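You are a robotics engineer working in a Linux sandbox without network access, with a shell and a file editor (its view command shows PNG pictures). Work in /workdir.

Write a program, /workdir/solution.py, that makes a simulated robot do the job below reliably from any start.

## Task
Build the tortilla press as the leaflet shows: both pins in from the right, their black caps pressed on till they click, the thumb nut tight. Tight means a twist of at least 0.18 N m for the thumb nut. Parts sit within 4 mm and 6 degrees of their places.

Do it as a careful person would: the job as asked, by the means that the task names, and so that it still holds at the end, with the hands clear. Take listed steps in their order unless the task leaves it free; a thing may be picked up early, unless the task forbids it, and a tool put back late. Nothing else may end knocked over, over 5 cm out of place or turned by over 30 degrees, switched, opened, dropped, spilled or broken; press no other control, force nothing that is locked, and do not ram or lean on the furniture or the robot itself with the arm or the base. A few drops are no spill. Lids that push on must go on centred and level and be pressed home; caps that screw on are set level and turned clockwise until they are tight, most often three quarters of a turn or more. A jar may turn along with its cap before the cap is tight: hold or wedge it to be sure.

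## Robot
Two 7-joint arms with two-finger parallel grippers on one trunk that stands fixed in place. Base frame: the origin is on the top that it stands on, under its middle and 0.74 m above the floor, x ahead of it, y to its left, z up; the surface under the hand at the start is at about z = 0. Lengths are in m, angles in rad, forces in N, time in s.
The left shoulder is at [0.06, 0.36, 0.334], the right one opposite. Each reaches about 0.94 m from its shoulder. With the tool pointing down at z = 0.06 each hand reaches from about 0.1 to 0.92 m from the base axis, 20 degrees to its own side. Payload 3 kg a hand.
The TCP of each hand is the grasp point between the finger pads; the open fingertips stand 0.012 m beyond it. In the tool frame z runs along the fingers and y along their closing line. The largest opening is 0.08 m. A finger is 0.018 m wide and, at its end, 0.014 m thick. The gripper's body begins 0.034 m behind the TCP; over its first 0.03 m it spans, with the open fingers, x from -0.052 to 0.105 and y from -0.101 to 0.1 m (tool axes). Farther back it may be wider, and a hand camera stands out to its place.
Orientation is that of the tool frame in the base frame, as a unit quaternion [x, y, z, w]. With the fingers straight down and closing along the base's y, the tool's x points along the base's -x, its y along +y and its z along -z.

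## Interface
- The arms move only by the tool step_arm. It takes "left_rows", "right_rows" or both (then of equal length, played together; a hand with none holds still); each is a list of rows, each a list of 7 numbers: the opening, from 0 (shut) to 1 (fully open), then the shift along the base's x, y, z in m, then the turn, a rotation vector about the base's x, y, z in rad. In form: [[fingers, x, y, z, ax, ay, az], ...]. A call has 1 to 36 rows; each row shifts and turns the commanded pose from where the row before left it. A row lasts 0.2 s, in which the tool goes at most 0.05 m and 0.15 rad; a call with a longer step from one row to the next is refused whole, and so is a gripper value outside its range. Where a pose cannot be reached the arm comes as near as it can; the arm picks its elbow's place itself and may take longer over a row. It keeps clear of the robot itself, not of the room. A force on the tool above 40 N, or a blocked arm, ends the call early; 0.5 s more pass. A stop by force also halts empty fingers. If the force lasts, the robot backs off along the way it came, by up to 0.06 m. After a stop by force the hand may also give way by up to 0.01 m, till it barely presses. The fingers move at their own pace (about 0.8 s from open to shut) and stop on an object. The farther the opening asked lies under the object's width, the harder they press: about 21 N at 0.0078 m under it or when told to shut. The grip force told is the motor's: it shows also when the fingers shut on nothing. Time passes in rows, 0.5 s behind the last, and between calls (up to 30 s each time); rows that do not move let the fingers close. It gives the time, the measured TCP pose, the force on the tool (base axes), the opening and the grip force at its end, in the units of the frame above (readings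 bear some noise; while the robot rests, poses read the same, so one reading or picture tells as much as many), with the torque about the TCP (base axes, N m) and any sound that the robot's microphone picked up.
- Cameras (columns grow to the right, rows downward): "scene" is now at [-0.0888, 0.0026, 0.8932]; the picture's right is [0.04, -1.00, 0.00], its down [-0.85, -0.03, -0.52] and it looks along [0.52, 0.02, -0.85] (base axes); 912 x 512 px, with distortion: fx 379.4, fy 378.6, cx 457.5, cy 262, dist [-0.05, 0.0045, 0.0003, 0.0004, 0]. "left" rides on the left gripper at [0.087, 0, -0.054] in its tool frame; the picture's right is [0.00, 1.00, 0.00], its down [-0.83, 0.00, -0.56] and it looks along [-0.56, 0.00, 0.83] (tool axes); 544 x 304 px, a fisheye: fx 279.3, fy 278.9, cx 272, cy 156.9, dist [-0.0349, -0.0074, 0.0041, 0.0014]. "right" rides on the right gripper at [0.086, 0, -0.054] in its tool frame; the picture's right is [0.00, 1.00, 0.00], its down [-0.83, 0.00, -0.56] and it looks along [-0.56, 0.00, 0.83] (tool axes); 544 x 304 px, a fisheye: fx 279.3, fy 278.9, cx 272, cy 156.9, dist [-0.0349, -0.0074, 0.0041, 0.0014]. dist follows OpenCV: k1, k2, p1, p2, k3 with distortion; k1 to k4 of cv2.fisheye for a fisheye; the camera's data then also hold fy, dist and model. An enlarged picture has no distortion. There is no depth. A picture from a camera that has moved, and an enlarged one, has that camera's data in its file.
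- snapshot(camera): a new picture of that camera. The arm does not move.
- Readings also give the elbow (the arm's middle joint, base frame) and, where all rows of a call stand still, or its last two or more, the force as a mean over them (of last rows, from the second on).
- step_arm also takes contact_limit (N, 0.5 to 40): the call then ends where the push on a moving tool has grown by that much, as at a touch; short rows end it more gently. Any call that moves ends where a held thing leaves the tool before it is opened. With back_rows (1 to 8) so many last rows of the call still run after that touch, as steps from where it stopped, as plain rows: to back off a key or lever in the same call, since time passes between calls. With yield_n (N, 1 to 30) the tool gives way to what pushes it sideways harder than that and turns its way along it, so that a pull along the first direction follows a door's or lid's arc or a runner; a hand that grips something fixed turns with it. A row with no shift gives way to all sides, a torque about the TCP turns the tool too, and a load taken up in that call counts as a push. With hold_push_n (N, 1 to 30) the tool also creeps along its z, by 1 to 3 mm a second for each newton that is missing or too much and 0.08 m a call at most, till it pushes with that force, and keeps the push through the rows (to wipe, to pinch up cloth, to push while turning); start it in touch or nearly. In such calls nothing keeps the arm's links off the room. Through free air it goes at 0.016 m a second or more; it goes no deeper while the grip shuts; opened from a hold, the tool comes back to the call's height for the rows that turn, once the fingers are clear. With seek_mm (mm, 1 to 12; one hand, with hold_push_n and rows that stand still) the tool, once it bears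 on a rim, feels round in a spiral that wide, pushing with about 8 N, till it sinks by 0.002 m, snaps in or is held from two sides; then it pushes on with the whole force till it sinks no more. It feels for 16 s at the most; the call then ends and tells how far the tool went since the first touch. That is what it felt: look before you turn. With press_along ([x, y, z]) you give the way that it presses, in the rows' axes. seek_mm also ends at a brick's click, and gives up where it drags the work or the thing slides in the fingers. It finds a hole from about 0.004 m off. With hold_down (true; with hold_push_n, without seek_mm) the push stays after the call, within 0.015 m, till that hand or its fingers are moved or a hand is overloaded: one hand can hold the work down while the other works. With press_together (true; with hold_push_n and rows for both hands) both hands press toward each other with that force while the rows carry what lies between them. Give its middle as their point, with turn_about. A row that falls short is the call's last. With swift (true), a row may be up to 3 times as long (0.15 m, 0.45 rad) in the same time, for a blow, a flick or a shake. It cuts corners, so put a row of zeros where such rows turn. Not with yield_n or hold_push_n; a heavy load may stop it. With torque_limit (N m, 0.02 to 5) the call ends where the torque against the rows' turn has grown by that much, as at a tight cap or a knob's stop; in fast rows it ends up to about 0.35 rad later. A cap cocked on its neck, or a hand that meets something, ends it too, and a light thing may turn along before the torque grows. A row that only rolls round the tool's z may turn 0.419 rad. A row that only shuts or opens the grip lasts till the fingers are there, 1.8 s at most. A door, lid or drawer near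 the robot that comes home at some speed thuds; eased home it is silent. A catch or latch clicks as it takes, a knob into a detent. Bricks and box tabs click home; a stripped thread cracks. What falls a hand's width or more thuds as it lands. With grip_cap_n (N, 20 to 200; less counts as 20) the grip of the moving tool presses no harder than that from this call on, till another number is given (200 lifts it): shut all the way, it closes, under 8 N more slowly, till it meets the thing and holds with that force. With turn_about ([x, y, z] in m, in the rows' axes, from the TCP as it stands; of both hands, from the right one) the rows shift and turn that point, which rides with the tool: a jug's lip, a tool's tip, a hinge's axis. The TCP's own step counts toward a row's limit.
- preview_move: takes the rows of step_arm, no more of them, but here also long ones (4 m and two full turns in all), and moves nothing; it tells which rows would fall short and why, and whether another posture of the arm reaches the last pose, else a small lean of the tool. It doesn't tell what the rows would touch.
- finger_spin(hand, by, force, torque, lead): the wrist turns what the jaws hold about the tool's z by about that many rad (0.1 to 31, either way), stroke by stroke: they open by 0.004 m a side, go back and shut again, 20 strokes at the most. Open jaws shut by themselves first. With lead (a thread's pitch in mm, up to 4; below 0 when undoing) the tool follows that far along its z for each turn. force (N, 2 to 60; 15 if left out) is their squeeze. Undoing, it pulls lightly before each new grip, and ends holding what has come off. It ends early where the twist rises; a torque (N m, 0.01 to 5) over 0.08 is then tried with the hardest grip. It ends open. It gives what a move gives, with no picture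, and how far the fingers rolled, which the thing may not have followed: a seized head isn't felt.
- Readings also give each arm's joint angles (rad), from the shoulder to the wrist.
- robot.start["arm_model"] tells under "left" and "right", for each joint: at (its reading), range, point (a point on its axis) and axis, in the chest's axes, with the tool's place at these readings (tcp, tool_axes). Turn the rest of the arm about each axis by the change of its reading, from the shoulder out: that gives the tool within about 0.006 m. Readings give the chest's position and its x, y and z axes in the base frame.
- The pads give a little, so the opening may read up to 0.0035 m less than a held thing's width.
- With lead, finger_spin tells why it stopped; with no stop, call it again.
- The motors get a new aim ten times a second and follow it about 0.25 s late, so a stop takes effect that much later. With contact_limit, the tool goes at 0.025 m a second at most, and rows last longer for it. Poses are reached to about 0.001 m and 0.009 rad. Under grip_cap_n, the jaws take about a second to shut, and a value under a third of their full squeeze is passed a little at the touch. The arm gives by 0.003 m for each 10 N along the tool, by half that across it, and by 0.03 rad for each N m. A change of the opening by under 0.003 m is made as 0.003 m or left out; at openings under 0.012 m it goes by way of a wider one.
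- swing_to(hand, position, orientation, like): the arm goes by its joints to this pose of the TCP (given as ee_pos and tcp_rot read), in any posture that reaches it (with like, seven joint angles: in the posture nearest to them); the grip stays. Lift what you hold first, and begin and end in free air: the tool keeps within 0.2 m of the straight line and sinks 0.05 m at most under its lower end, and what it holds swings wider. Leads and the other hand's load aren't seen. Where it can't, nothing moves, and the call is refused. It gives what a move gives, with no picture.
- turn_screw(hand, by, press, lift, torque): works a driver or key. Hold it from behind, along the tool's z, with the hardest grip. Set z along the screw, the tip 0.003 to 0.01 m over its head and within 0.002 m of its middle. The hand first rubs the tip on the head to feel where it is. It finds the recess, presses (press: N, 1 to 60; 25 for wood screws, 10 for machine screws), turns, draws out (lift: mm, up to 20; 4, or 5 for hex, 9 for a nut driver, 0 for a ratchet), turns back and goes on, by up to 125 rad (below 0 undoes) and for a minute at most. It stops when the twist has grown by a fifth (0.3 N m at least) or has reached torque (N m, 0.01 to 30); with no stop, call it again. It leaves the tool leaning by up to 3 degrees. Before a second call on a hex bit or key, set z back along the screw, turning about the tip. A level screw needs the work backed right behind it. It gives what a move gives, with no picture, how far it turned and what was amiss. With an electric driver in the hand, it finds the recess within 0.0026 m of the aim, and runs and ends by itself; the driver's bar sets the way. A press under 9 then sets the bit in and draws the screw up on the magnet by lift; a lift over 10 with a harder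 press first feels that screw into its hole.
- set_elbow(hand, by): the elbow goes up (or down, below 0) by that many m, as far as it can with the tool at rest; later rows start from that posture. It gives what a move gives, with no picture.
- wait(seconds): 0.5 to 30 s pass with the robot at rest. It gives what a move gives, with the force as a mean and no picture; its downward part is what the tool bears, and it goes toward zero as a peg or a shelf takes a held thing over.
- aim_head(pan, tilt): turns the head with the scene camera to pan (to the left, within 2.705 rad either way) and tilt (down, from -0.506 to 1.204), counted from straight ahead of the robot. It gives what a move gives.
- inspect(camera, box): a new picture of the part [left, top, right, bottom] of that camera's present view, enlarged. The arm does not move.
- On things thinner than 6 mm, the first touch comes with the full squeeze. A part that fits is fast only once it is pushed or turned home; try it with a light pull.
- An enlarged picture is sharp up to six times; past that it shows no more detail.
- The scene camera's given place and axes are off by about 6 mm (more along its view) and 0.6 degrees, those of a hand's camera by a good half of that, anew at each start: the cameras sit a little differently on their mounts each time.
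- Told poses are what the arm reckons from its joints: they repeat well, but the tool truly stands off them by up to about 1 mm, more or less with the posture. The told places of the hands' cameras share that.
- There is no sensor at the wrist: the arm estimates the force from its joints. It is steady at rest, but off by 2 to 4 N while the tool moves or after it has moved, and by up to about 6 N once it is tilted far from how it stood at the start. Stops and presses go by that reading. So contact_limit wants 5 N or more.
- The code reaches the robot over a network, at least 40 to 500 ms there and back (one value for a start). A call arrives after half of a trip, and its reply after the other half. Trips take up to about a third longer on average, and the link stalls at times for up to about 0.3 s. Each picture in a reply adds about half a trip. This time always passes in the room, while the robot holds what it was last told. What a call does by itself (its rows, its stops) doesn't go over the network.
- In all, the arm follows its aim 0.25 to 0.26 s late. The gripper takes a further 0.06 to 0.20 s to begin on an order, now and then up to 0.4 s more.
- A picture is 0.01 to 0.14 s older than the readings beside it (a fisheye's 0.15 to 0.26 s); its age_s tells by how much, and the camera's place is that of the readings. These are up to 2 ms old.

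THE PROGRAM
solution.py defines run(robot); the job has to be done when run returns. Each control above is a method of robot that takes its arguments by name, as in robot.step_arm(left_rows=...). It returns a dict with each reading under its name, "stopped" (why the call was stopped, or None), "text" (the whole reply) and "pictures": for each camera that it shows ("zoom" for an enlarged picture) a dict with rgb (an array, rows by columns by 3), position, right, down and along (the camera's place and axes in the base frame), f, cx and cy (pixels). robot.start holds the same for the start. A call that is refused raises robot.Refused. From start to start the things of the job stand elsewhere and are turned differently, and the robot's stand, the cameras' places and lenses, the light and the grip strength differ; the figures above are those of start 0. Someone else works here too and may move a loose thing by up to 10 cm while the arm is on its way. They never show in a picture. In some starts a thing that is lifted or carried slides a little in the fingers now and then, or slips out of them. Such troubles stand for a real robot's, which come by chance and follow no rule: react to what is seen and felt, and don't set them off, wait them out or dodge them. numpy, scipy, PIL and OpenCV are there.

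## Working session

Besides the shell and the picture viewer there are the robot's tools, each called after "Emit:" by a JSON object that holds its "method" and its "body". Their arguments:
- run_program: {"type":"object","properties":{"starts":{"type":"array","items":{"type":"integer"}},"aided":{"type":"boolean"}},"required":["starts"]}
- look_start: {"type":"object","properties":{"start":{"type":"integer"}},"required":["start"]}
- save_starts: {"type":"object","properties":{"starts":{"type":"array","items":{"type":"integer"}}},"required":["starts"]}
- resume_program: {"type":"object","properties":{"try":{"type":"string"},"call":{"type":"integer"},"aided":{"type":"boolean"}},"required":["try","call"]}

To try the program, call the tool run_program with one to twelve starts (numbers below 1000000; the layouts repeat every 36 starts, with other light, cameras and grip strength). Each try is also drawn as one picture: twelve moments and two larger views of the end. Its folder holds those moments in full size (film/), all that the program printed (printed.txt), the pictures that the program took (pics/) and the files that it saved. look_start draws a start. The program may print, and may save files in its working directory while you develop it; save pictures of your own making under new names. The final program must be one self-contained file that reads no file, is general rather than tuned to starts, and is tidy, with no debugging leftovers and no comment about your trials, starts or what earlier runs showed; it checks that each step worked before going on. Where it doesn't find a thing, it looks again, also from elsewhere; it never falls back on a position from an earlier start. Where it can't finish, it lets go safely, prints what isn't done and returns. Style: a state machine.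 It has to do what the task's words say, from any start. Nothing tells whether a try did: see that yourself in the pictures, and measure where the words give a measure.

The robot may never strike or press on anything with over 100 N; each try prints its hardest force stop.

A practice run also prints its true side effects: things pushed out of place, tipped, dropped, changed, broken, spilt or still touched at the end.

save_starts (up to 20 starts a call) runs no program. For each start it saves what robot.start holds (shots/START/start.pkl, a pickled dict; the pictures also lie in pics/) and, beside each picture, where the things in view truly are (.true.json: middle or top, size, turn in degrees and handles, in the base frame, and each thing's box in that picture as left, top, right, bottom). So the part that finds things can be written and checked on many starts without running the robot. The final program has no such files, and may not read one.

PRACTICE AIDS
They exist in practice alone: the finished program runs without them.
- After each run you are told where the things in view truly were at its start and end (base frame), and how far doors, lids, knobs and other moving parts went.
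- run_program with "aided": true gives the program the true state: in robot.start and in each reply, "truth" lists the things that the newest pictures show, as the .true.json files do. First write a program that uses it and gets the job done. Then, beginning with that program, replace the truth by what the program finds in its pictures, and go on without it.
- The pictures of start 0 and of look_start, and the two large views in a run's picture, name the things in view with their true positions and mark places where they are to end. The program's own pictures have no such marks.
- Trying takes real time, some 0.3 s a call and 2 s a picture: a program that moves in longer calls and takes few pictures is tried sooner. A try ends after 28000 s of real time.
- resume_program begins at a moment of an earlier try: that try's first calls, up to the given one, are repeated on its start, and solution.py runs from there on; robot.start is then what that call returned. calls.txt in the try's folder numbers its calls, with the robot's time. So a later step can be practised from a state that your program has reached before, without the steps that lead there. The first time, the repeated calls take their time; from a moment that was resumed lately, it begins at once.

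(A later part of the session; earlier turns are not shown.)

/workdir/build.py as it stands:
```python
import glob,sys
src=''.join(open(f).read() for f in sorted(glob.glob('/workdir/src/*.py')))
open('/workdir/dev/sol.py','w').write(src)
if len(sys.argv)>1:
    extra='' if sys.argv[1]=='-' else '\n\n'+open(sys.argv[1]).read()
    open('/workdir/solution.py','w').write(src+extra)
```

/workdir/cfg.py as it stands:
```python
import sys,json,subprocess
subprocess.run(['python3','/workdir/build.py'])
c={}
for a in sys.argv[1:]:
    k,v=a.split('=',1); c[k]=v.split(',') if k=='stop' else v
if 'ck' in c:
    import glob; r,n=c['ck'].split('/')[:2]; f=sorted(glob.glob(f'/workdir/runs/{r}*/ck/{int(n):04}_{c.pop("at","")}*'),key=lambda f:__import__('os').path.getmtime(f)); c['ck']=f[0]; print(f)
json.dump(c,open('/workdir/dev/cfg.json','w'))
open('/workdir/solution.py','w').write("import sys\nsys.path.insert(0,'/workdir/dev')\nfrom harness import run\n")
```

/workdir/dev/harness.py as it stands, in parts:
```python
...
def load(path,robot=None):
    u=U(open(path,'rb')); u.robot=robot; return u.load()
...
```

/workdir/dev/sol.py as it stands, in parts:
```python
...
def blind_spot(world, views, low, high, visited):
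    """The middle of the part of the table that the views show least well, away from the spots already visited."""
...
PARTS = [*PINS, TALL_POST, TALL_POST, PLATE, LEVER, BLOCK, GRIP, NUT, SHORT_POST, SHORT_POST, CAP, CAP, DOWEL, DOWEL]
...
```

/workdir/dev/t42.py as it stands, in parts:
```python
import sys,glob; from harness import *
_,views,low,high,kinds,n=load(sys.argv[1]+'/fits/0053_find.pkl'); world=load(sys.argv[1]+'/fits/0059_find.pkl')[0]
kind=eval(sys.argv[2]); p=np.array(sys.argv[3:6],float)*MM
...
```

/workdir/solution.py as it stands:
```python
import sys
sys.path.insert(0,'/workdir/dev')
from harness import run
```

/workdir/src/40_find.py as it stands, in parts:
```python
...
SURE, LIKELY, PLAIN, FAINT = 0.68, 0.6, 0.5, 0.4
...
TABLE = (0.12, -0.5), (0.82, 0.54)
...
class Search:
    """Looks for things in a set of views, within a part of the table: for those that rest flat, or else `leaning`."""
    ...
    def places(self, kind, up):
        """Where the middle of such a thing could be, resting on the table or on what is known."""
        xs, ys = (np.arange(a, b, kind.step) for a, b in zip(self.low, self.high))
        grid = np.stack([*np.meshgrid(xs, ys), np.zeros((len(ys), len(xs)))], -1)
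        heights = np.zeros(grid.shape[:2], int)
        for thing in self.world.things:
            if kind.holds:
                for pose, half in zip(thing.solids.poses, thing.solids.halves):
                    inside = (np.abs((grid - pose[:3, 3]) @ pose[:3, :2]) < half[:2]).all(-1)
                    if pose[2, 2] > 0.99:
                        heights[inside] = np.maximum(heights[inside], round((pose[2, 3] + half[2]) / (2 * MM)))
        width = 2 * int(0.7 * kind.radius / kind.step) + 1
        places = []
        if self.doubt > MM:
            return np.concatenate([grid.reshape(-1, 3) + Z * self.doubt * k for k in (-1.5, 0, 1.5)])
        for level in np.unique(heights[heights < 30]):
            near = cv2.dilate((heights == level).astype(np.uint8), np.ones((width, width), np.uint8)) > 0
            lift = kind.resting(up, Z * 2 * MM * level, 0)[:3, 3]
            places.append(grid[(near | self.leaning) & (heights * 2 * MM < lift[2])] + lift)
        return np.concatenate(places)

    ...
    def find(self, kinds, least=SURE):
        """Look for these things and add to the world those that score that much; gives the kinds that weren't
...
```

```bash
cd /workdir && sed -i 's/(heights \* 2 \* MM < lift\[2\])/(heights * 2 * MM <= lift[2] + MM)/' src/40_find.py && python3 build.py && cat > dev/reg.py <<'E'
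"""offline regression of the search on stored survey views"""
import sys,glob; from harness import *
for r in sys.argv[1:]:
    d='/workdir/runs/'+r.replace('_','_start')
    w,views,low,high,kinds,n=load(d+'/fits/0013_find.pkl'); del w.things[n:]; print(Search(w,views,low,high).find(kinds,FAINT),end=' ')
    w,views,low,high,kinds,n=load(d+'/fits/0053_find.pkl'); boards=w.things[n:]; del w.things[n:]
    print(Search(w,views,low,high).find(kinds,FAINT),end=' '); w.things[n:]=boards
    s=Search(w,views); t=time.time(); m=s.find(PARTS); print(r,[k.name for k in m],end=' '); m=m and s.find(m)
    print([k.name for k in m],[(l.kind.name,round(float(l.score),2)) for l in s.leads[-3:]],round(time.time()-t),mm(blind_spot(w,views,*TABLE,[])))
E
cd dev; (python3 reg.py 032_27 032_0 > /tmp/o1 2>&1 & python3 reg.py 032_8 032_14 > /tmp/o2 2>&1; wait); cat /tmp/o1 /tmp/o2; cd ..; python3 cfg.py keep=1 maxt=5; du -sh runs; df -h /workdir | tail -1
```

```text
[] [] 032_27 ['dowel'] ['dowel'] [('dowel', 0.44), ('dowel', 0.47), ('dowel', 0.65)] 48 [200. 480.  15.]
[] [] 032_0 [] [] [] 58 [180. 480.  15.]
[] [] 032_8 ['short post'] ['short post'] [('short post', 0.42), ('short post', 0.51), ('short post', 0.63)] 45 [180. 480.  15.]
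[] [] 032_14 [] [] [] 58 [200. 480.  15.]
7.2G	runs
/dev/vda        252G  8.8G   73G  11% /
```

Emit:
{"method": "run_program", "body": {"starts": [1,6,8,14,27,30]}}

```text
start 1: the program ran to its end; ended at 389 s after 251 calls; force stops 0; side effects: press pivot cap is still touched; picture: runs/034_start1/film.png
truly, at the start (base frame, m): short post middle [0.65, -0.35, 0.029], turned 29.0 degrees; tall post middle [0.569, -0.213, 0.058], turned 92.0 degrees; short post middle [0.496, -0.138, 0.029], turned -46.0 degrees; tall post middle [0.566, -0.153, 0.058], turned 92.0 degrees; press plate middle [0.425, -0.311, 0.027], turned 174.0 degrees; dowel middle [0.372, 0.334, 0.024], turned -10.0 degrees; dowel middle [0.329, 0.187, 0.024], turned -31.0 degrees; pressure block middle [0.397, 0.14, 0.012], turned -179.0 degrees; press lever middle [0.5, 0.29, 0.038], turned 180.0 degrees; red grip middle [0.204, 0.272, 0.015], turned -132.0 degrees; long pin middle [0.62, 0.288, 0.022], turned 82.0 degrees; short pin middle [0.565, 0.256, 0.022], turned 88.0 degrees; thumb nut middle [0.34, 0.398, 0.012], turned 23.0 degrees; pin cap middle [0.632, -0.304, 0.015], turned -42.0 degrees; pin cap middle [0.677, -0.235, 0.009], turned -93.0 degrees; post board middle [0.49, -0.247, 0.013], turned 92.0 degrees
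truly, at the end (base frame, m): short post middle [0.582, -0.044, 0.037], turned 92.0 degrees; tall post middle [0.382, 0.0, 0.064], turned 90.0 degrees; short post middle [0.582, 0.092, 0.037], turned -90.0 degrees; tall post middle [0.382, 0.047, 0.064], turned 90.0 degrees; press plate middle [0.504, 0.025, 0.053], turned 90.0 degrees; dowel middle [0.372, 0.334, 0.024], turned -10.0 degrees; dowel middle [0.329, 0.187, 0.024], turned -31.0 degrees; pressure block middle [0.397, 0.14, 0.012], turned -179.0 degrees; press lever middle [0.5, 0.29, 0.038], turned 180.0 degrees; red grip middle [0.204, 0.272, 0.015], turned -132.0 degrees; long pin middle [0.582, 0.036, 0.042], turned 92.0 degrees; short pin middle [0.565, 0.256, 0.022], turned 92.0 degrees; thumb nut middle [0.34, 0.398, 0.012], turned 23.0 degrees; pin cap middle [0.632, -0.304, 0.015], turned -42.0 degrees; pin cap middle [0.582, -0.082, 0.083], turned -2.0 degrees; press base middle [0.48, 0.024, 0.016], turned 90.0 degrees
Trouble: the cap of the long pin does not go in
Trouble: the left hand fell short: None
Trouble: the left hand fell short: None
Trouble: the left hand fell short: None
Trouble: the left hand fell short: None
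Trouble: the left hand fell short: None
built 6

start 6: the program ran to its end; ended at 450 s after 276 calls; force stops 0; side effects: none; picture: runs/034_start6/film.png
truly, at the start (base frame, m): short post middle [0.729, -0.196, 0.012], turned -155.0 degrees; tall post middle [0.569, -0.206, 0.058], turned 93.0 degrees; short post middle [0.656, -0.038, 0.012], turned 77.0 degrees; tall post middle [0.566, -0.146, 0.058], turned 93.0 degrees; press plate middle [0.379, -0.307, 0.027], turned -79.0 degrees; dowel middle [0.21, 0.264, 0.018], turned 42.0 degrees; dowel middle [0.367, 0.285, 0.024], turned 14.0 degrees; pressure block middle [0.366, 0.147, 0.013], turned -179.0 degrees; press lever middle [0.5, 0.29, 0.038], turned -180.0 degrees; red grip middle [0.26, 0.283, 0.015], turned -82.0 degrees; long pin middle [0.62, 0.288, 0.022], turned 85.0 degrees; short pin middle [0.565, 0.256, 0.022], turned 89.0 degrees; thumb nut middle [0.33, 0.391, 0.012], turned 143.0 degrees; pin cap middle [0.618, -0.206, 0.015], turned 52.0 degrees; pin cap middle [0.635, -0.155, 0.015], turned 66.0 degrees; press base middle [0.48, 0.024, 0.016], turned 90.0 degrees
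truly, at the end (base frame, m): short post middle [0.729, -0.196, 0.012], turned -155.0 degrees; tall post middle [0.569, -0.206, 0.058], turned 93.0 degrees; short post middle [0.656, -0.038, 0.012], turned 77.0 degrees; tall post middle [0.566, -0.146, 0.058], turned 93.0 degrees; press plate middle [0.379, -0.307, 0.027], turned -79.0 degrees; dowel middle [0.21, 0.264, 0.018], turned 42.0 degrees; dowel middle [0.367, 0.285, 0.024], turned 14.0 degrees; pressure block middle [0.366, 0.147, 0.013], turned -179.0 degrees; press lever middle [0.5, 0.29, 0.038], turned -180.0 degrees; red grip middle [0.26, 0.283, 0.015], turned -82.0 degrees; long pin middle [0.62, 0.288, 0.022], turned 85.0 degrees; short pin middle [0.565, 0.256, 0.022], turned 89.0 degrees; thumb nut middle [0.33, 0.391, 0.012], turned 143.0 degrees; pin cap middle [0.618, -0.206, 0.015], turned 52.0 degrees; pin cap middle [0.635, -0.155, 0.015], turned 66.0 degrees; pin board middle [0.49, 0.284, 0.012], turned 90.0 degrees
Trouble: the left camera cannot get a view
Trouble: the left camera cannot get a view
Trouble: the left camera cannot get a view
Trouble: the left camera cannot get a view
built 0

start 8: the program ran to its end; ended at 595 s after 329 calls; force stops 0; side effects: press pivot cap is still touched; picture: runs/034_start8/film.png
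truly, at the start (base frame, m): short post middle [0.72, -0.362, 0.012], turned 165.0 degrees; tall post middle [0.57, -0.196, 0.058], turned 90.0 degrees; short post middle [0.483, -0.14, 0.029], turned -160.0 degrees; tall post middle [0.57, -0.136, 0.058], turned 90.0 degrees; press plate middle [0.388, -0.316, 0.027], turned -42.0 degrees; dowel middle [0.398, 0.269, 0.024], turned 89.0 degrees; pressure block middle [0.435, 0.254, 0.013], turned 90.0 degrees; press lever middle [0.5, 0.29, 0.038], turned -180.0 degrees; red grip middle [0.408, 0.153, 0.021], turned 159.0 degrees; long pin middle [0.62, 0.288, 0.022], turned 67.0 degrees; short pin middle [0.565, 0.256, 0.022], turned 84.0 degrees; thumb nut middle [0.276, 0.442, 0.006], turned -45.0 degrees; pin cap middle [0.609, -0.303, 0.015], turned -142.0 degrees; pin cap middle [0.675, -0.195, 0.009], turned -99.0 degrees; post board middle [0.49, -0.226, 0.013], turned 90.0 degrees; pin board middle [0.49, 0.284, 0.012], turned 90.0 degrees
truly, at the end (base frame, m): short post middle [0.58, -0.047, 0.037], turned -90.0 degrees; tall post middle [0.381, 0.0, 0.064], turned 89.0 degrees; short post middle [0.581, 0.09, 0.037], turned -90.0 degrees; tall post middle [0.382, 0.047, 0.064], turned 89.0 degrees; press plate middle [0.502, 0.023, 0.053], turned 89.0 degrees; dowel middle [0.398, 0.269, 0.024], turned 89.0 degrees; pressure block middle [0.435, 0.254, 0.013], turned 90.0 degrees; press lever middle [0.5, 0.29, 0.038], turned -180.0 degrees; red grip middle [0.408, 0.153, 0.021], turned 159.0 degrees; long pin middle [0.58, 0.034, 0.042], turned 96.0 degrees; short pin middle [0.565, 0.256, 0.022], turned 90.0 degrees; thumb nut middle [0.276, 0.442, 0.006], turned -45.0 degrees; pin cap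 middle [0.609, -0.303, 0.015], turned -142.0 degrees; pin cap middle [0.58, -0.085, 0.083], turned 18.0 degrees; press base middle [0.479, 0.022, 0.016], turned 89.0 degrees; post board middle [0.49, -0.226, 0.013], turned 90.0 degrees
Trouble: the right arm was stopped on its way: stopped (right hand): the held thing left the tool; the commanded pose is now the measured one
The right short post is not seen in its place
Trouble: the cap of the long pin does not go in
Trouble: the left hand fell short: None
Trouble: the left hand fell short: None
Trouble: the left hand fell short: None
built 6

start 14: the program ran to its end; ended at 251 s after 141 calls; force stops 0; side effects: none; picture: runs/034_start14/film.png
truly, at the start (base frame, m): short post middle [0.537, -0.347, 0.029], turned 96.0 degrees; tall post middle [0.579, -0.193, 0.058], turned 96.0 degrees; short post middle [0.456, -0.107, 0.029], turned -111.0 degrees; tall post middle [0.573, -0.134, 0.058], turned 96.0 degrees; press plate middle [0.441, -0.237, 0.027], turned 96.0 degrees; dowel middle [0.333, 0.191, 0.024], turned 8.0 degrees; dowel middle [0.414, 0.174, 0.024], turned -143.0 degrees; pressure block middle [0.435, 0.254, 0.013], turned 90.0 degrees; press lever middle [0.5, 0.29, 0.038], turned -180.0 degrees; red grip middle [0.231, 0.3, 0.015], turned 73.0 degrees; long pin middle [0.62, 0.288, 0.022], turned 80.0 degrees; short pin middle [0.565, 0.256, 0.022], turned 87.0 degrees; thumb nut middle [0.372, 0.404, 0.012], turned 50.0 degrees; pin cap middle [0.611, -0.349, 0.015], turned -78.0 degrees; pin cap middle [0.659, -0.217, 0.015], turned -156.0 degrees; post board middle [0.502, -0.231, 0.013], turned 96.0 degrees
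truly, at the end (base frame, m): short post middle [0.537, -0.347, 0.029], turned 96.0 degrees; tall post middle [0.377, -0.002, 0.064], turned 89.0 degrees; short post middle [0.578, 0.088, 0.037], turned -91.0 degrees; tall post middle [0.377, 0.045, 0.064], turned 89.0 degrees; press plate middle [0.441, -0.237, 0.027], turned 96.0 degrees; dowel middle [0.333, 0.191, 0.024], turned 8.0 degrees; dowel middle [0.414, 0.174, 0.024], turned -143.0 degrees; pressure block middle [0.435, 0.254, 0.013], turned 90.0 degrees; press lever middle [0.5, 0.29, 0.038], turned -180.0 degrees; red grip middle [0.231, 0.3, 0.015], turned 73.0 degrees; long pin middle [0.62, 0.288, 0.022], turned 80.0 degrees; short pin middle [0.565, 0.256, 0.022], turned 87.0 degrees; thumb nut middle [0.372, 0.404, 0.012], turned 50.0 degrees; pin cap middle [0.611, -0.349, 0.015], turned -78.0 degrees; pin cap middle [0.659, -0.217, 0.015], turned -156.0 degrees; pin board middle [0.49, 0.284, 0.012], turned 90.0 degrees
Trouble: the right hand fell short: stopped in row 6 (right hand): the held thing left the tool; the commanded pose is now the measured one
The press is not where it was
^^^^
  File "/workdir/dev/harness.py", line 58, in register
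    log(f'   register {s:.2f} {sh(views[-1])} {sh(head)} d',show(step_between(b,world.base.pose)),'at',mm(world.base.position),'head',mm(head.stance.position))
                                  ~~~~~^^^^
IndexError: list index out of range

built 2

start 27: the program ran to its end; ended at 1231 s after 707 calls; force stops 1, the hardest at 40 N; side effects: none; picture: runs/034_start27/film.png
truly, at the start (base frame, m): short post middle [0.647, -0.347, 0.029], turned -87.0 degrees; tall post middle [0.582, -0.219, 0.058], turned 85.0 degrees; short post middle [0.649, -0.087, 0.023], turned -169.0 degrees; tall post middle [0.587, -0.159, 0.058], turned 85.0 degrees; press plate middle [0.407, -0.327, 0.027], turned -160.0 degrees; dowel middle [0.406, 0.163, 0.024], turned -136.0 degrees; dowel middle [0.3, 0.281, 0.018], turned 166.0 degrees; pressure block middle [0.234, 0.32, 0.007], turned 98.0 degrees; press lever middle [0.5, 0.29, 0.038], turned 180.0 degrees; red grip middle [0.436, 0.259, 0.021], turned 174.0 degrees; long pin middle [0.62, 0.288, 0.022], turned 66.0 degrees; short pin middle [0.565, 0.256, 0.022], turned 84.0 degrees; thumb nut middle [0.406, 0.445, 0.006], turned 117.0 degrees; pin cap middle [0.675, -0.311, 0.009], turned -96.0 degrees; pin cap middle [0.649, -0.228, 0.015], turned 144.0 degrees; pin board middle [0.49, 0.284, 0.012], turned 90.0 degrees
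truly, at the end (base frame, m): short post middle [0.582, -0.044, 0.037], turned -90.0 degrees; tall post middle [0.382, 0.001, 0.064], turned 90.0 degrees; short post middle [0.582, 0.092, 0.037], turned 90.0 degrees; tall post middle [0.382, 0.048, 0.064], turned 90.0 degrees; press plate middle [0.503, 0.023, 0.053], turned 90.0 degrees; dowel middle [0.487, 0.062, 0.076], turned -103.0 degrees; dowel middle [0.487, -0.014, 0.076], turned -169.0 degrees; pressure block middle [0.487, 0.024, 0.081], turned -90.0 degrees; press lever middle [0.485, 0.025, 0.12], turned 90.0 degrees; red grip middle [0.587, 0.024, 0.125], turned -177.0 degrees; long pin middle [0.581, 0.024, 0.042], turned 89.0 degrees; short pin middle [0.382, 0.025, 0.099], turned 6.0 degrees; thumb nut middle [0.588, 0.024, 0.146], turned 8.0 degrees; pin cap middle [0.581, -0.066, 0.042], turned -180.0 degrees; pin cap middle [0.382, -0.019, 0.099], turned 0.0 degrees; pin board middle [0.49, 0.284, 0.012], turned 90.0 degrees
Trouble: the left arm was stopped on its way: stopped (left hand): the held thing left the tool; the commanded pose is now the measured one
twists [ 0.01 -0.03 -0.02  0.   -0.02 -0.03 -0.01 -0.03 -0.03 -0.02  0.   -0.02 -0.05 -0.03 -0.02  0.09  0.42  0.41  0.47]
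built 15

start 30: the program ran to its end; ended at 1336 s after 622 calls; force stops 0; side effects: none; picture: runs/034_start30/film.png
truly, at the start (base frame, m): short post middle [0.631, -0.22, 0.029], turned 9.0 degrees; tall post middle [0.558, -0.191, 0.058], turned 90.0 degrees; short post middle [0.487, -0.365, 0.023], turned 34.0 degrees; tall post middle [0.558, -0.131, 0.058], turned 90.0 degrees; press plate middle [0.413, -0.168, 0.027], turned 81.0 degrees; dowel middle [0.317, 0.19, 0.018], turned -170.0 degrees; dowel middle [0.354, 0.163, 0.024], turned 119.0 degrees; pressure block middle [0.224, 0.349, 0.007], turned -109.0 degrees; press lever middle [0.479, 0.24, 0.038], turned 175.0 degrees; red grip middle [0.412, 0.146, 0.021], turned -151.0 degrees; long pin middle [0.62, 0.288, 0.022], turned 73.0 degrees; short pin middle [0.565, 0.256, 0.022], turned 86.0 degrees; thumb nut middle [0.371, 0.434, 0.009], turned -43.0 degrees; pin cap middle [0.597, -0.335, 0.015], turned 25.0 degrees; pin cap middle [0.603, -0.29, 0.015], turned -2.0 degrees; post board middle [0.478, -0.221, 0.013], turned 90.0 degrees
truly, at the end (base frame, m): short post middle [0.582, 0.092, 0.037], turned 90.0 degrees; tall post middle [0.382, 0.0, 0.064], turned 90.0 degrees; short post middle [0.582, -0.044, 0.037], turned 90.0 degrees; tall post middle [0.382, 0.047, 0.064], turned 90.0 degrees; press plate middle [0.504, 0.024, 0.053], turned 90.0 degrees; dowel middle [0.488, -0.014, 0.076], turned -124.0 degrees; dowel middle [0.488, 0.062, 0.076], turned 118.0 degrees; pressure block middle [0.488, 0.024, 0.081], turned -90.0 degrees; press lever middle [0.479, 0.24, 0.038], turned 175.0 degrees; red grip middle [0.412, 0.146, 0.021],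 turned -151.0 degrees; long pin middle [0.581, 0.023, 0.042], turned 93.0 degrees; short pin middle [0.565, 0.256, 0.022], turned 92.0 degrees; thumb nut middle [0.371, 0.434, 0.009], turned -43.0 degrees; pin cap middle [0.581, -0.067, 0.042], turned 180.0 degrees; pin cap middle [0.603, -0.29, 0.015], turned -2.0 degrees; pin board middle [0.49, 0.284, 0.012], turned 90.0 degrees
Trouble: the left arm was stopped on its way: stopped (left hand): the arm was blocked; the commanded pose is now the measured one
built 10
```

```bash
cd /workdir; ls; ls runs | tail -20; wc -l src/*.py; cat lg.sh; sed -n 1,200p dev/harness.py
```

```text
build.py
cfg.py
dev
exp
lg.sh
mont.py
ov.py
pics
runs
shots
solution.py
src
start0
tr.py
v
030_start0
031_start0
032_start0
032_start13
032_start14
032_start27
032_start4
032_start8
033_start1
033_start14
033_start27
033_start30
033_start6
033_start8
034_start1
034_start14
034_start27
034_start30
034_start6
034_start8
   328 src/10_geometry.py
   236 src/20_parts.py
   191 src/30_fit.py
    71 src/35_world.py
   379 src/40_find.py
   111 src/50_arm.py
   375 src/60_motion.py
   354 src/70_grasps.py
   172 src/80_survey.py
   109 src/85_sight.py
   536 src/90_job.py
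  2862 total
#!/bin/sh
# lg.sh run_start [from-pattern] [n] [width]
d=$(ls -d /workdir/runs/$1 /workdir/runs/$1_* /workdir/runs/${1%_*}_start${1#*_} 2>/dev/null | tail -1); sed -n "/${2:-.}/,\$p" $d/log.txt | grep -v "^  #.*swing_to\|^  #.* wait" | sed 's/ real [0-9]* cpu [0-9]*//; s/  */ /g; s/\[ /[/g; s/stopped in row//' | cut -c1-${4:-165} | head -${3:-90}
"""Development wrapper: logs calls and fits, saves checkpoints. solution.py: from harness import run"""
import sys, os, json, pickle, time, traceback
sys.path.insert(0,'/workdir/dev')
import sol; from sol import *
from dv import overlay
np.set_printoptions(precision=2,suppress=True,linewidth=200)
CFG=json.load(open('/workdir/dev/cfg.json'))
LOG=None; T0=time.time()
def log(*a):
    if LOG: print(*a,file=LOG,flush=True)
    else: print(*a)
def mm(v): return (np.asarray(v)*1000).round(1)
def show(d): return f'{mm(d[:3])} {(np.asarray(d[3:])/DEG).round(1)}'
class Proxy:
    def __init__(s,robot,n=0): s.robot,s.n,s.start,s.Refused=robot,n,robot.start,robot.Refused
    def __getattr__(s,name):
        def call(**k):
            s.n+=1
            try: r=getattr(s.robot,name)(**k)
            except s.Refused as e: log(f'  #{s.n} {name} REFUSED {e}'); raise
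            if name!='inspect':
                o={a:b for a,b in k.items() if not a.endswith('rows') and a not in('like','orientation','position','hand')}
                for h in('left','right'):
                    if k.get('hand')==h or h+'_rows' in k:
                        rows=np.array(k.get(h+'_rows',[[0]*7])); m=f"{len(rows)}r {mm(rows[:,1:4].sum(0))}" if h+'_rows' in k else name
                        log(f"  #{s.n} t{r['t']:.0f} {h[0]} {m} {o or ''} -> {mm(r[h+'_ee_pos'])} F{np.round(r[h+'_ft_force'],1)} w{r[h+'_gripper_width']*1000:.1f}"+(f" G{r[h+'_grasp_force']:.0f}" if r[h+'_grasp_force']>3 else ''),'STOP' if r['stopped'] else '')
                odd=[l for l in r['text'].split('\n') if l.strip() and not l.startswith(('left_','right_','t:','chest','head')) and 'joints allow' not in l]
                if odd: log('     ',' | '.join(odd).replace("; the commanded pose now lies on the row's line, as far along as the tool got",'').replace('the force on the tool changed by as much as was asked','touch')[:500])
            return r
        return call
KNOWN={'stopped','text','t','pictures','truth','chest position','chest axes','head pan, tilt'}
GLOB={id(v):k for k,v in vars(sol).items() if isinstance(v,Kind)}; GLOB.update({id(v.shape):k+'.shape' for k,v in vars(sol).items() if isinstance(v,Kind)})
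class P(pickle.Pickler):
    def persistent_id(s,o): return 'robot' if isinstance(o,Proxy) else GLOB.get(id(o))
class U(pickle.Unpickler):
    robot=None
    def persistent_load(s,k): return s.robot if k=='robot' else eval(k,vars(sol))
def load(path,robot=None):
    u=U(open(path,'rb')); u.robot=robot; return u.load()
def save(obj,path): P(open(path,'wb')).dump(obj)
ROBOT=None; N=[0]
def picture(tag,view,bodies,screen):
    N[0]+=1; os.makedirs('ov',exist_ok=True)
    cv2.imwrite(f'ov/{ROBOT.n if ROBOT else 0:04}_{tag}.jpg',overlay(view,bodies,screen)[...,::-1])
def wrap():
    r0,s0,g0,c0,p0=sol.resight,sol.sight_load,sol.register,sol.confirm,sol.plan_move
    def keep(tag,*a):
        if CFG.get('keep'): os.makedirs('fits',exist_ok=True); save(a,f'fits/{ROBOT.n:04}_{tag}.pkl')
    def resight(world,thing,views):
        keep('see',world,thing,views); b=thing.pose; ok=r0(world,thing,views)
        log(f'   resight {thing.kind.name} {ok} {thing.score:.2f} d',show(step_between(b,thing.pose)),'at',mm(thing.position),thing.pose[:3,2].round(2)); picture('see',views[-1],[thing],world.solids(thing)); return ok
    def sight_load(arm,view):
        keep('load',arm,view); b=arm.load.grasp; ok=s0(arm,view); t=arm.load.thing
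        log(f'   load {ok} {t.score:.2f} d',show(step_between(b,arm.load.grasp))); picture('load',view,[t],arm.cell.world.solids(t)); return ok
    def register(world,views,head,arm=None):
        keep('reg',world,views,head,arm); b=world.base.pose; s=g0(world,views,head,arm)
        sh=lambda v:'%.0f/%.0f'%tuple(np.sum([edges_found(t,v,world.solids(t),.8*MM) for t in world.press],0))
        log(f'   register {s:.2f} {sh(views[-1])} {sh(head)} d',show(step_between(b,world.base.pose)),'at',mm(world.base.position),'head',mm(head.stance.position))
        for v,t in((views[-1],'reg'),(head,'head')): picture(t,v,world.press,Solids.join([v.screen,world.solids(*world.press)]))
        return s
    b0=sol.Job.confirm_built
    def confirm_built(job,name,views):
        keep('conf',job,name,views); s=b0(job,name,views); t=job.built.get(name,job.part); screen=job.world.solids(t); nom=job.world.base.pose@STEPS_BY_NAME[name].seat
        log(f'   confirm {name} {s:.2f}',*['%.2f/%.2f/%.1f'%support(t,[v],screen) for v in views[-2:]],'off',show(step_between(t.kind.matched(nom,t.pose),t.pose))); picture('conf',views[-2:][0],[t],screen)
        return s
    sol.Job.confirm_built=confirm_built
    def plan_move(cell,thing,site,*a):
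        t=time.time(); p=p0(cell,thing,site,*a); tilt=lambda v:int(np.degrees(np.arccos(np.clip(-v.tool[2,2],-1,1)))+.5)
        log(f'   plan {thing.kind.name} {mm(thing.position)} {time.time()-t:.0f}s',p and f'{p.arm.name} {p.cost:.1f} g {p.grasp.cost:.1f} {p.grasp.family} pick {p.pick.cost:.1f}/{tilt(p.pick)} place {p.place.cost:.1f}/{tilt(p.place)} {"askew" if p.origin.askew else ""} {"" if p.site is site else mm(p.site.pose[:3,3])}'); return p
    sol.resight,sol.sight_load,sol.register,sol.plan_move=resight,sight_load,register,plan_move
    f0=sol.Search.find
    def find(self,kinds,*a):
        n=len(self.world.things); t=time.time(); m=f0(self,kinds,*a)
        if len(kinds)<4: keep('find',self.world,self.views,self.low,self.high,kinds,n)
        log(f'   find {time.time()-t:.0f}s',' | '.join(f'{t.kind.name} {t.score:.2f} {(t.position*1000).round().astype(int)}' for t in self.world.things[n:]),'MISSING' if m else '',[k.name for k in m] or '',*(['leads',*[f'{t.kind.name} {t.score:.2f} {(t.position*1000).round().astype(int)}' for t in sorted(self.leads,key=lambda t:-t.score)[:3]]] if m else []))
        if len(kinds)<4 and kinds[0].holds: [picture(f'find{i}',v,self.world.things[n:],Solids()) for i,v in enumerate(self.views[-3:])]
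        return m
    sol.Search.find=find
sol.Load.__new__.__defaults__=(Z,)
def upgrade(job):
    for a in job.cell.arms:
        a.__dict__.setdefault('exits',[]); a.model.middle=(a.model.low+a.model.high)/2
        if not hasattr(a.model,'keep_out'): a.model.keep_out=a.model.column.grown(25*MM)
    for k,v in dict(sounds='',random=np.random.default_rng(0),shunned=[]).items(): job.cell.__dict__.setdefault(k,v)
    job.world.__dict__.setdefault('misses',[])
    for k,v in dict(seen=job.plan and job.plan.origin.pose,beside=None,wrench=None,risked=None,effort=0,retries=0,surveyed=True,placed=False,secured=False,arm=job.plan.arm if job.plan else job.cell.right).items(): job.__dict__.setdefault(k,v)
def inject(job,name,done):
    """drop=state:step,step.. opens the fingers once there (dev only)"""
    for item in CFG.get('drop','').split(';'):
        if item:
            st,steps=item.split(':'); n=len(job.built)
            if st==name and n not in done and (steps=='all' or str(n) in steps.split(',')):
                done.add(n); a=job.arm; log('INJECT drop',job.step.name,mm(job.part.position)); a.grip(a.width+12*MM); a.grip(0); return job.recover
def run(robot):
    global LOG,ROBOT
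    LOG=open('log.txt','w'); wrap(); ROBOT=robot=Proxy(robot); os.makedirs('ck',exist_ok=True)
    nt=[0]
    def pr(*a): log('PRINT',*a); print(*a); nt[0]+=not str(a[0]).startswith(('twists','Another'))
    sol.print=pr
    if 'arm_model' not in robot.start or robot.start['t']>0:
        robot.n=int(os.path.basename(CFG['ck']).split('_')[0]); job,name=load(CFG['ck'],robot); upgrade(job); state=getattr(job,CFG.get('state') or name)
    else: job=Job(robot); state=job.survey_table
    done=set()
    try:
        if CFG.get('exp'):
            g=dict(globals(),job=job,robot=robot); exec(open(CFG['exp']).read(),g); return
        while state:
            name=state.__name__; st=STEPS[len(job.built)].name if len(job.built)<len(STEPS) else 'end'
            log(f'== #{robot.n} {name} [{st}] real {time.time()-T0:.0f} cpu {time.process_time():.0f}')
            save((job,name),f'ck/{robot.n:04}_{name}.pkl')
            if CFG.get('stop')==[st,name] or os.path.exists('halt') or os.path.exists('/workdir/halt'): break
            state=inject(job,name,done) or job.advance(state)
            if nt[0]>int(CFG.get('maxt',99)): break
    except Exception:
        log(traceback.format_exc()); print(traceback.format_exc()[-300:])
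    log(f'== #{robot.n} end built {len(job.built)} real {time.time()-T0:.0f} cpu {time.process_time():.0f}'); print('built',len(job.built))
```

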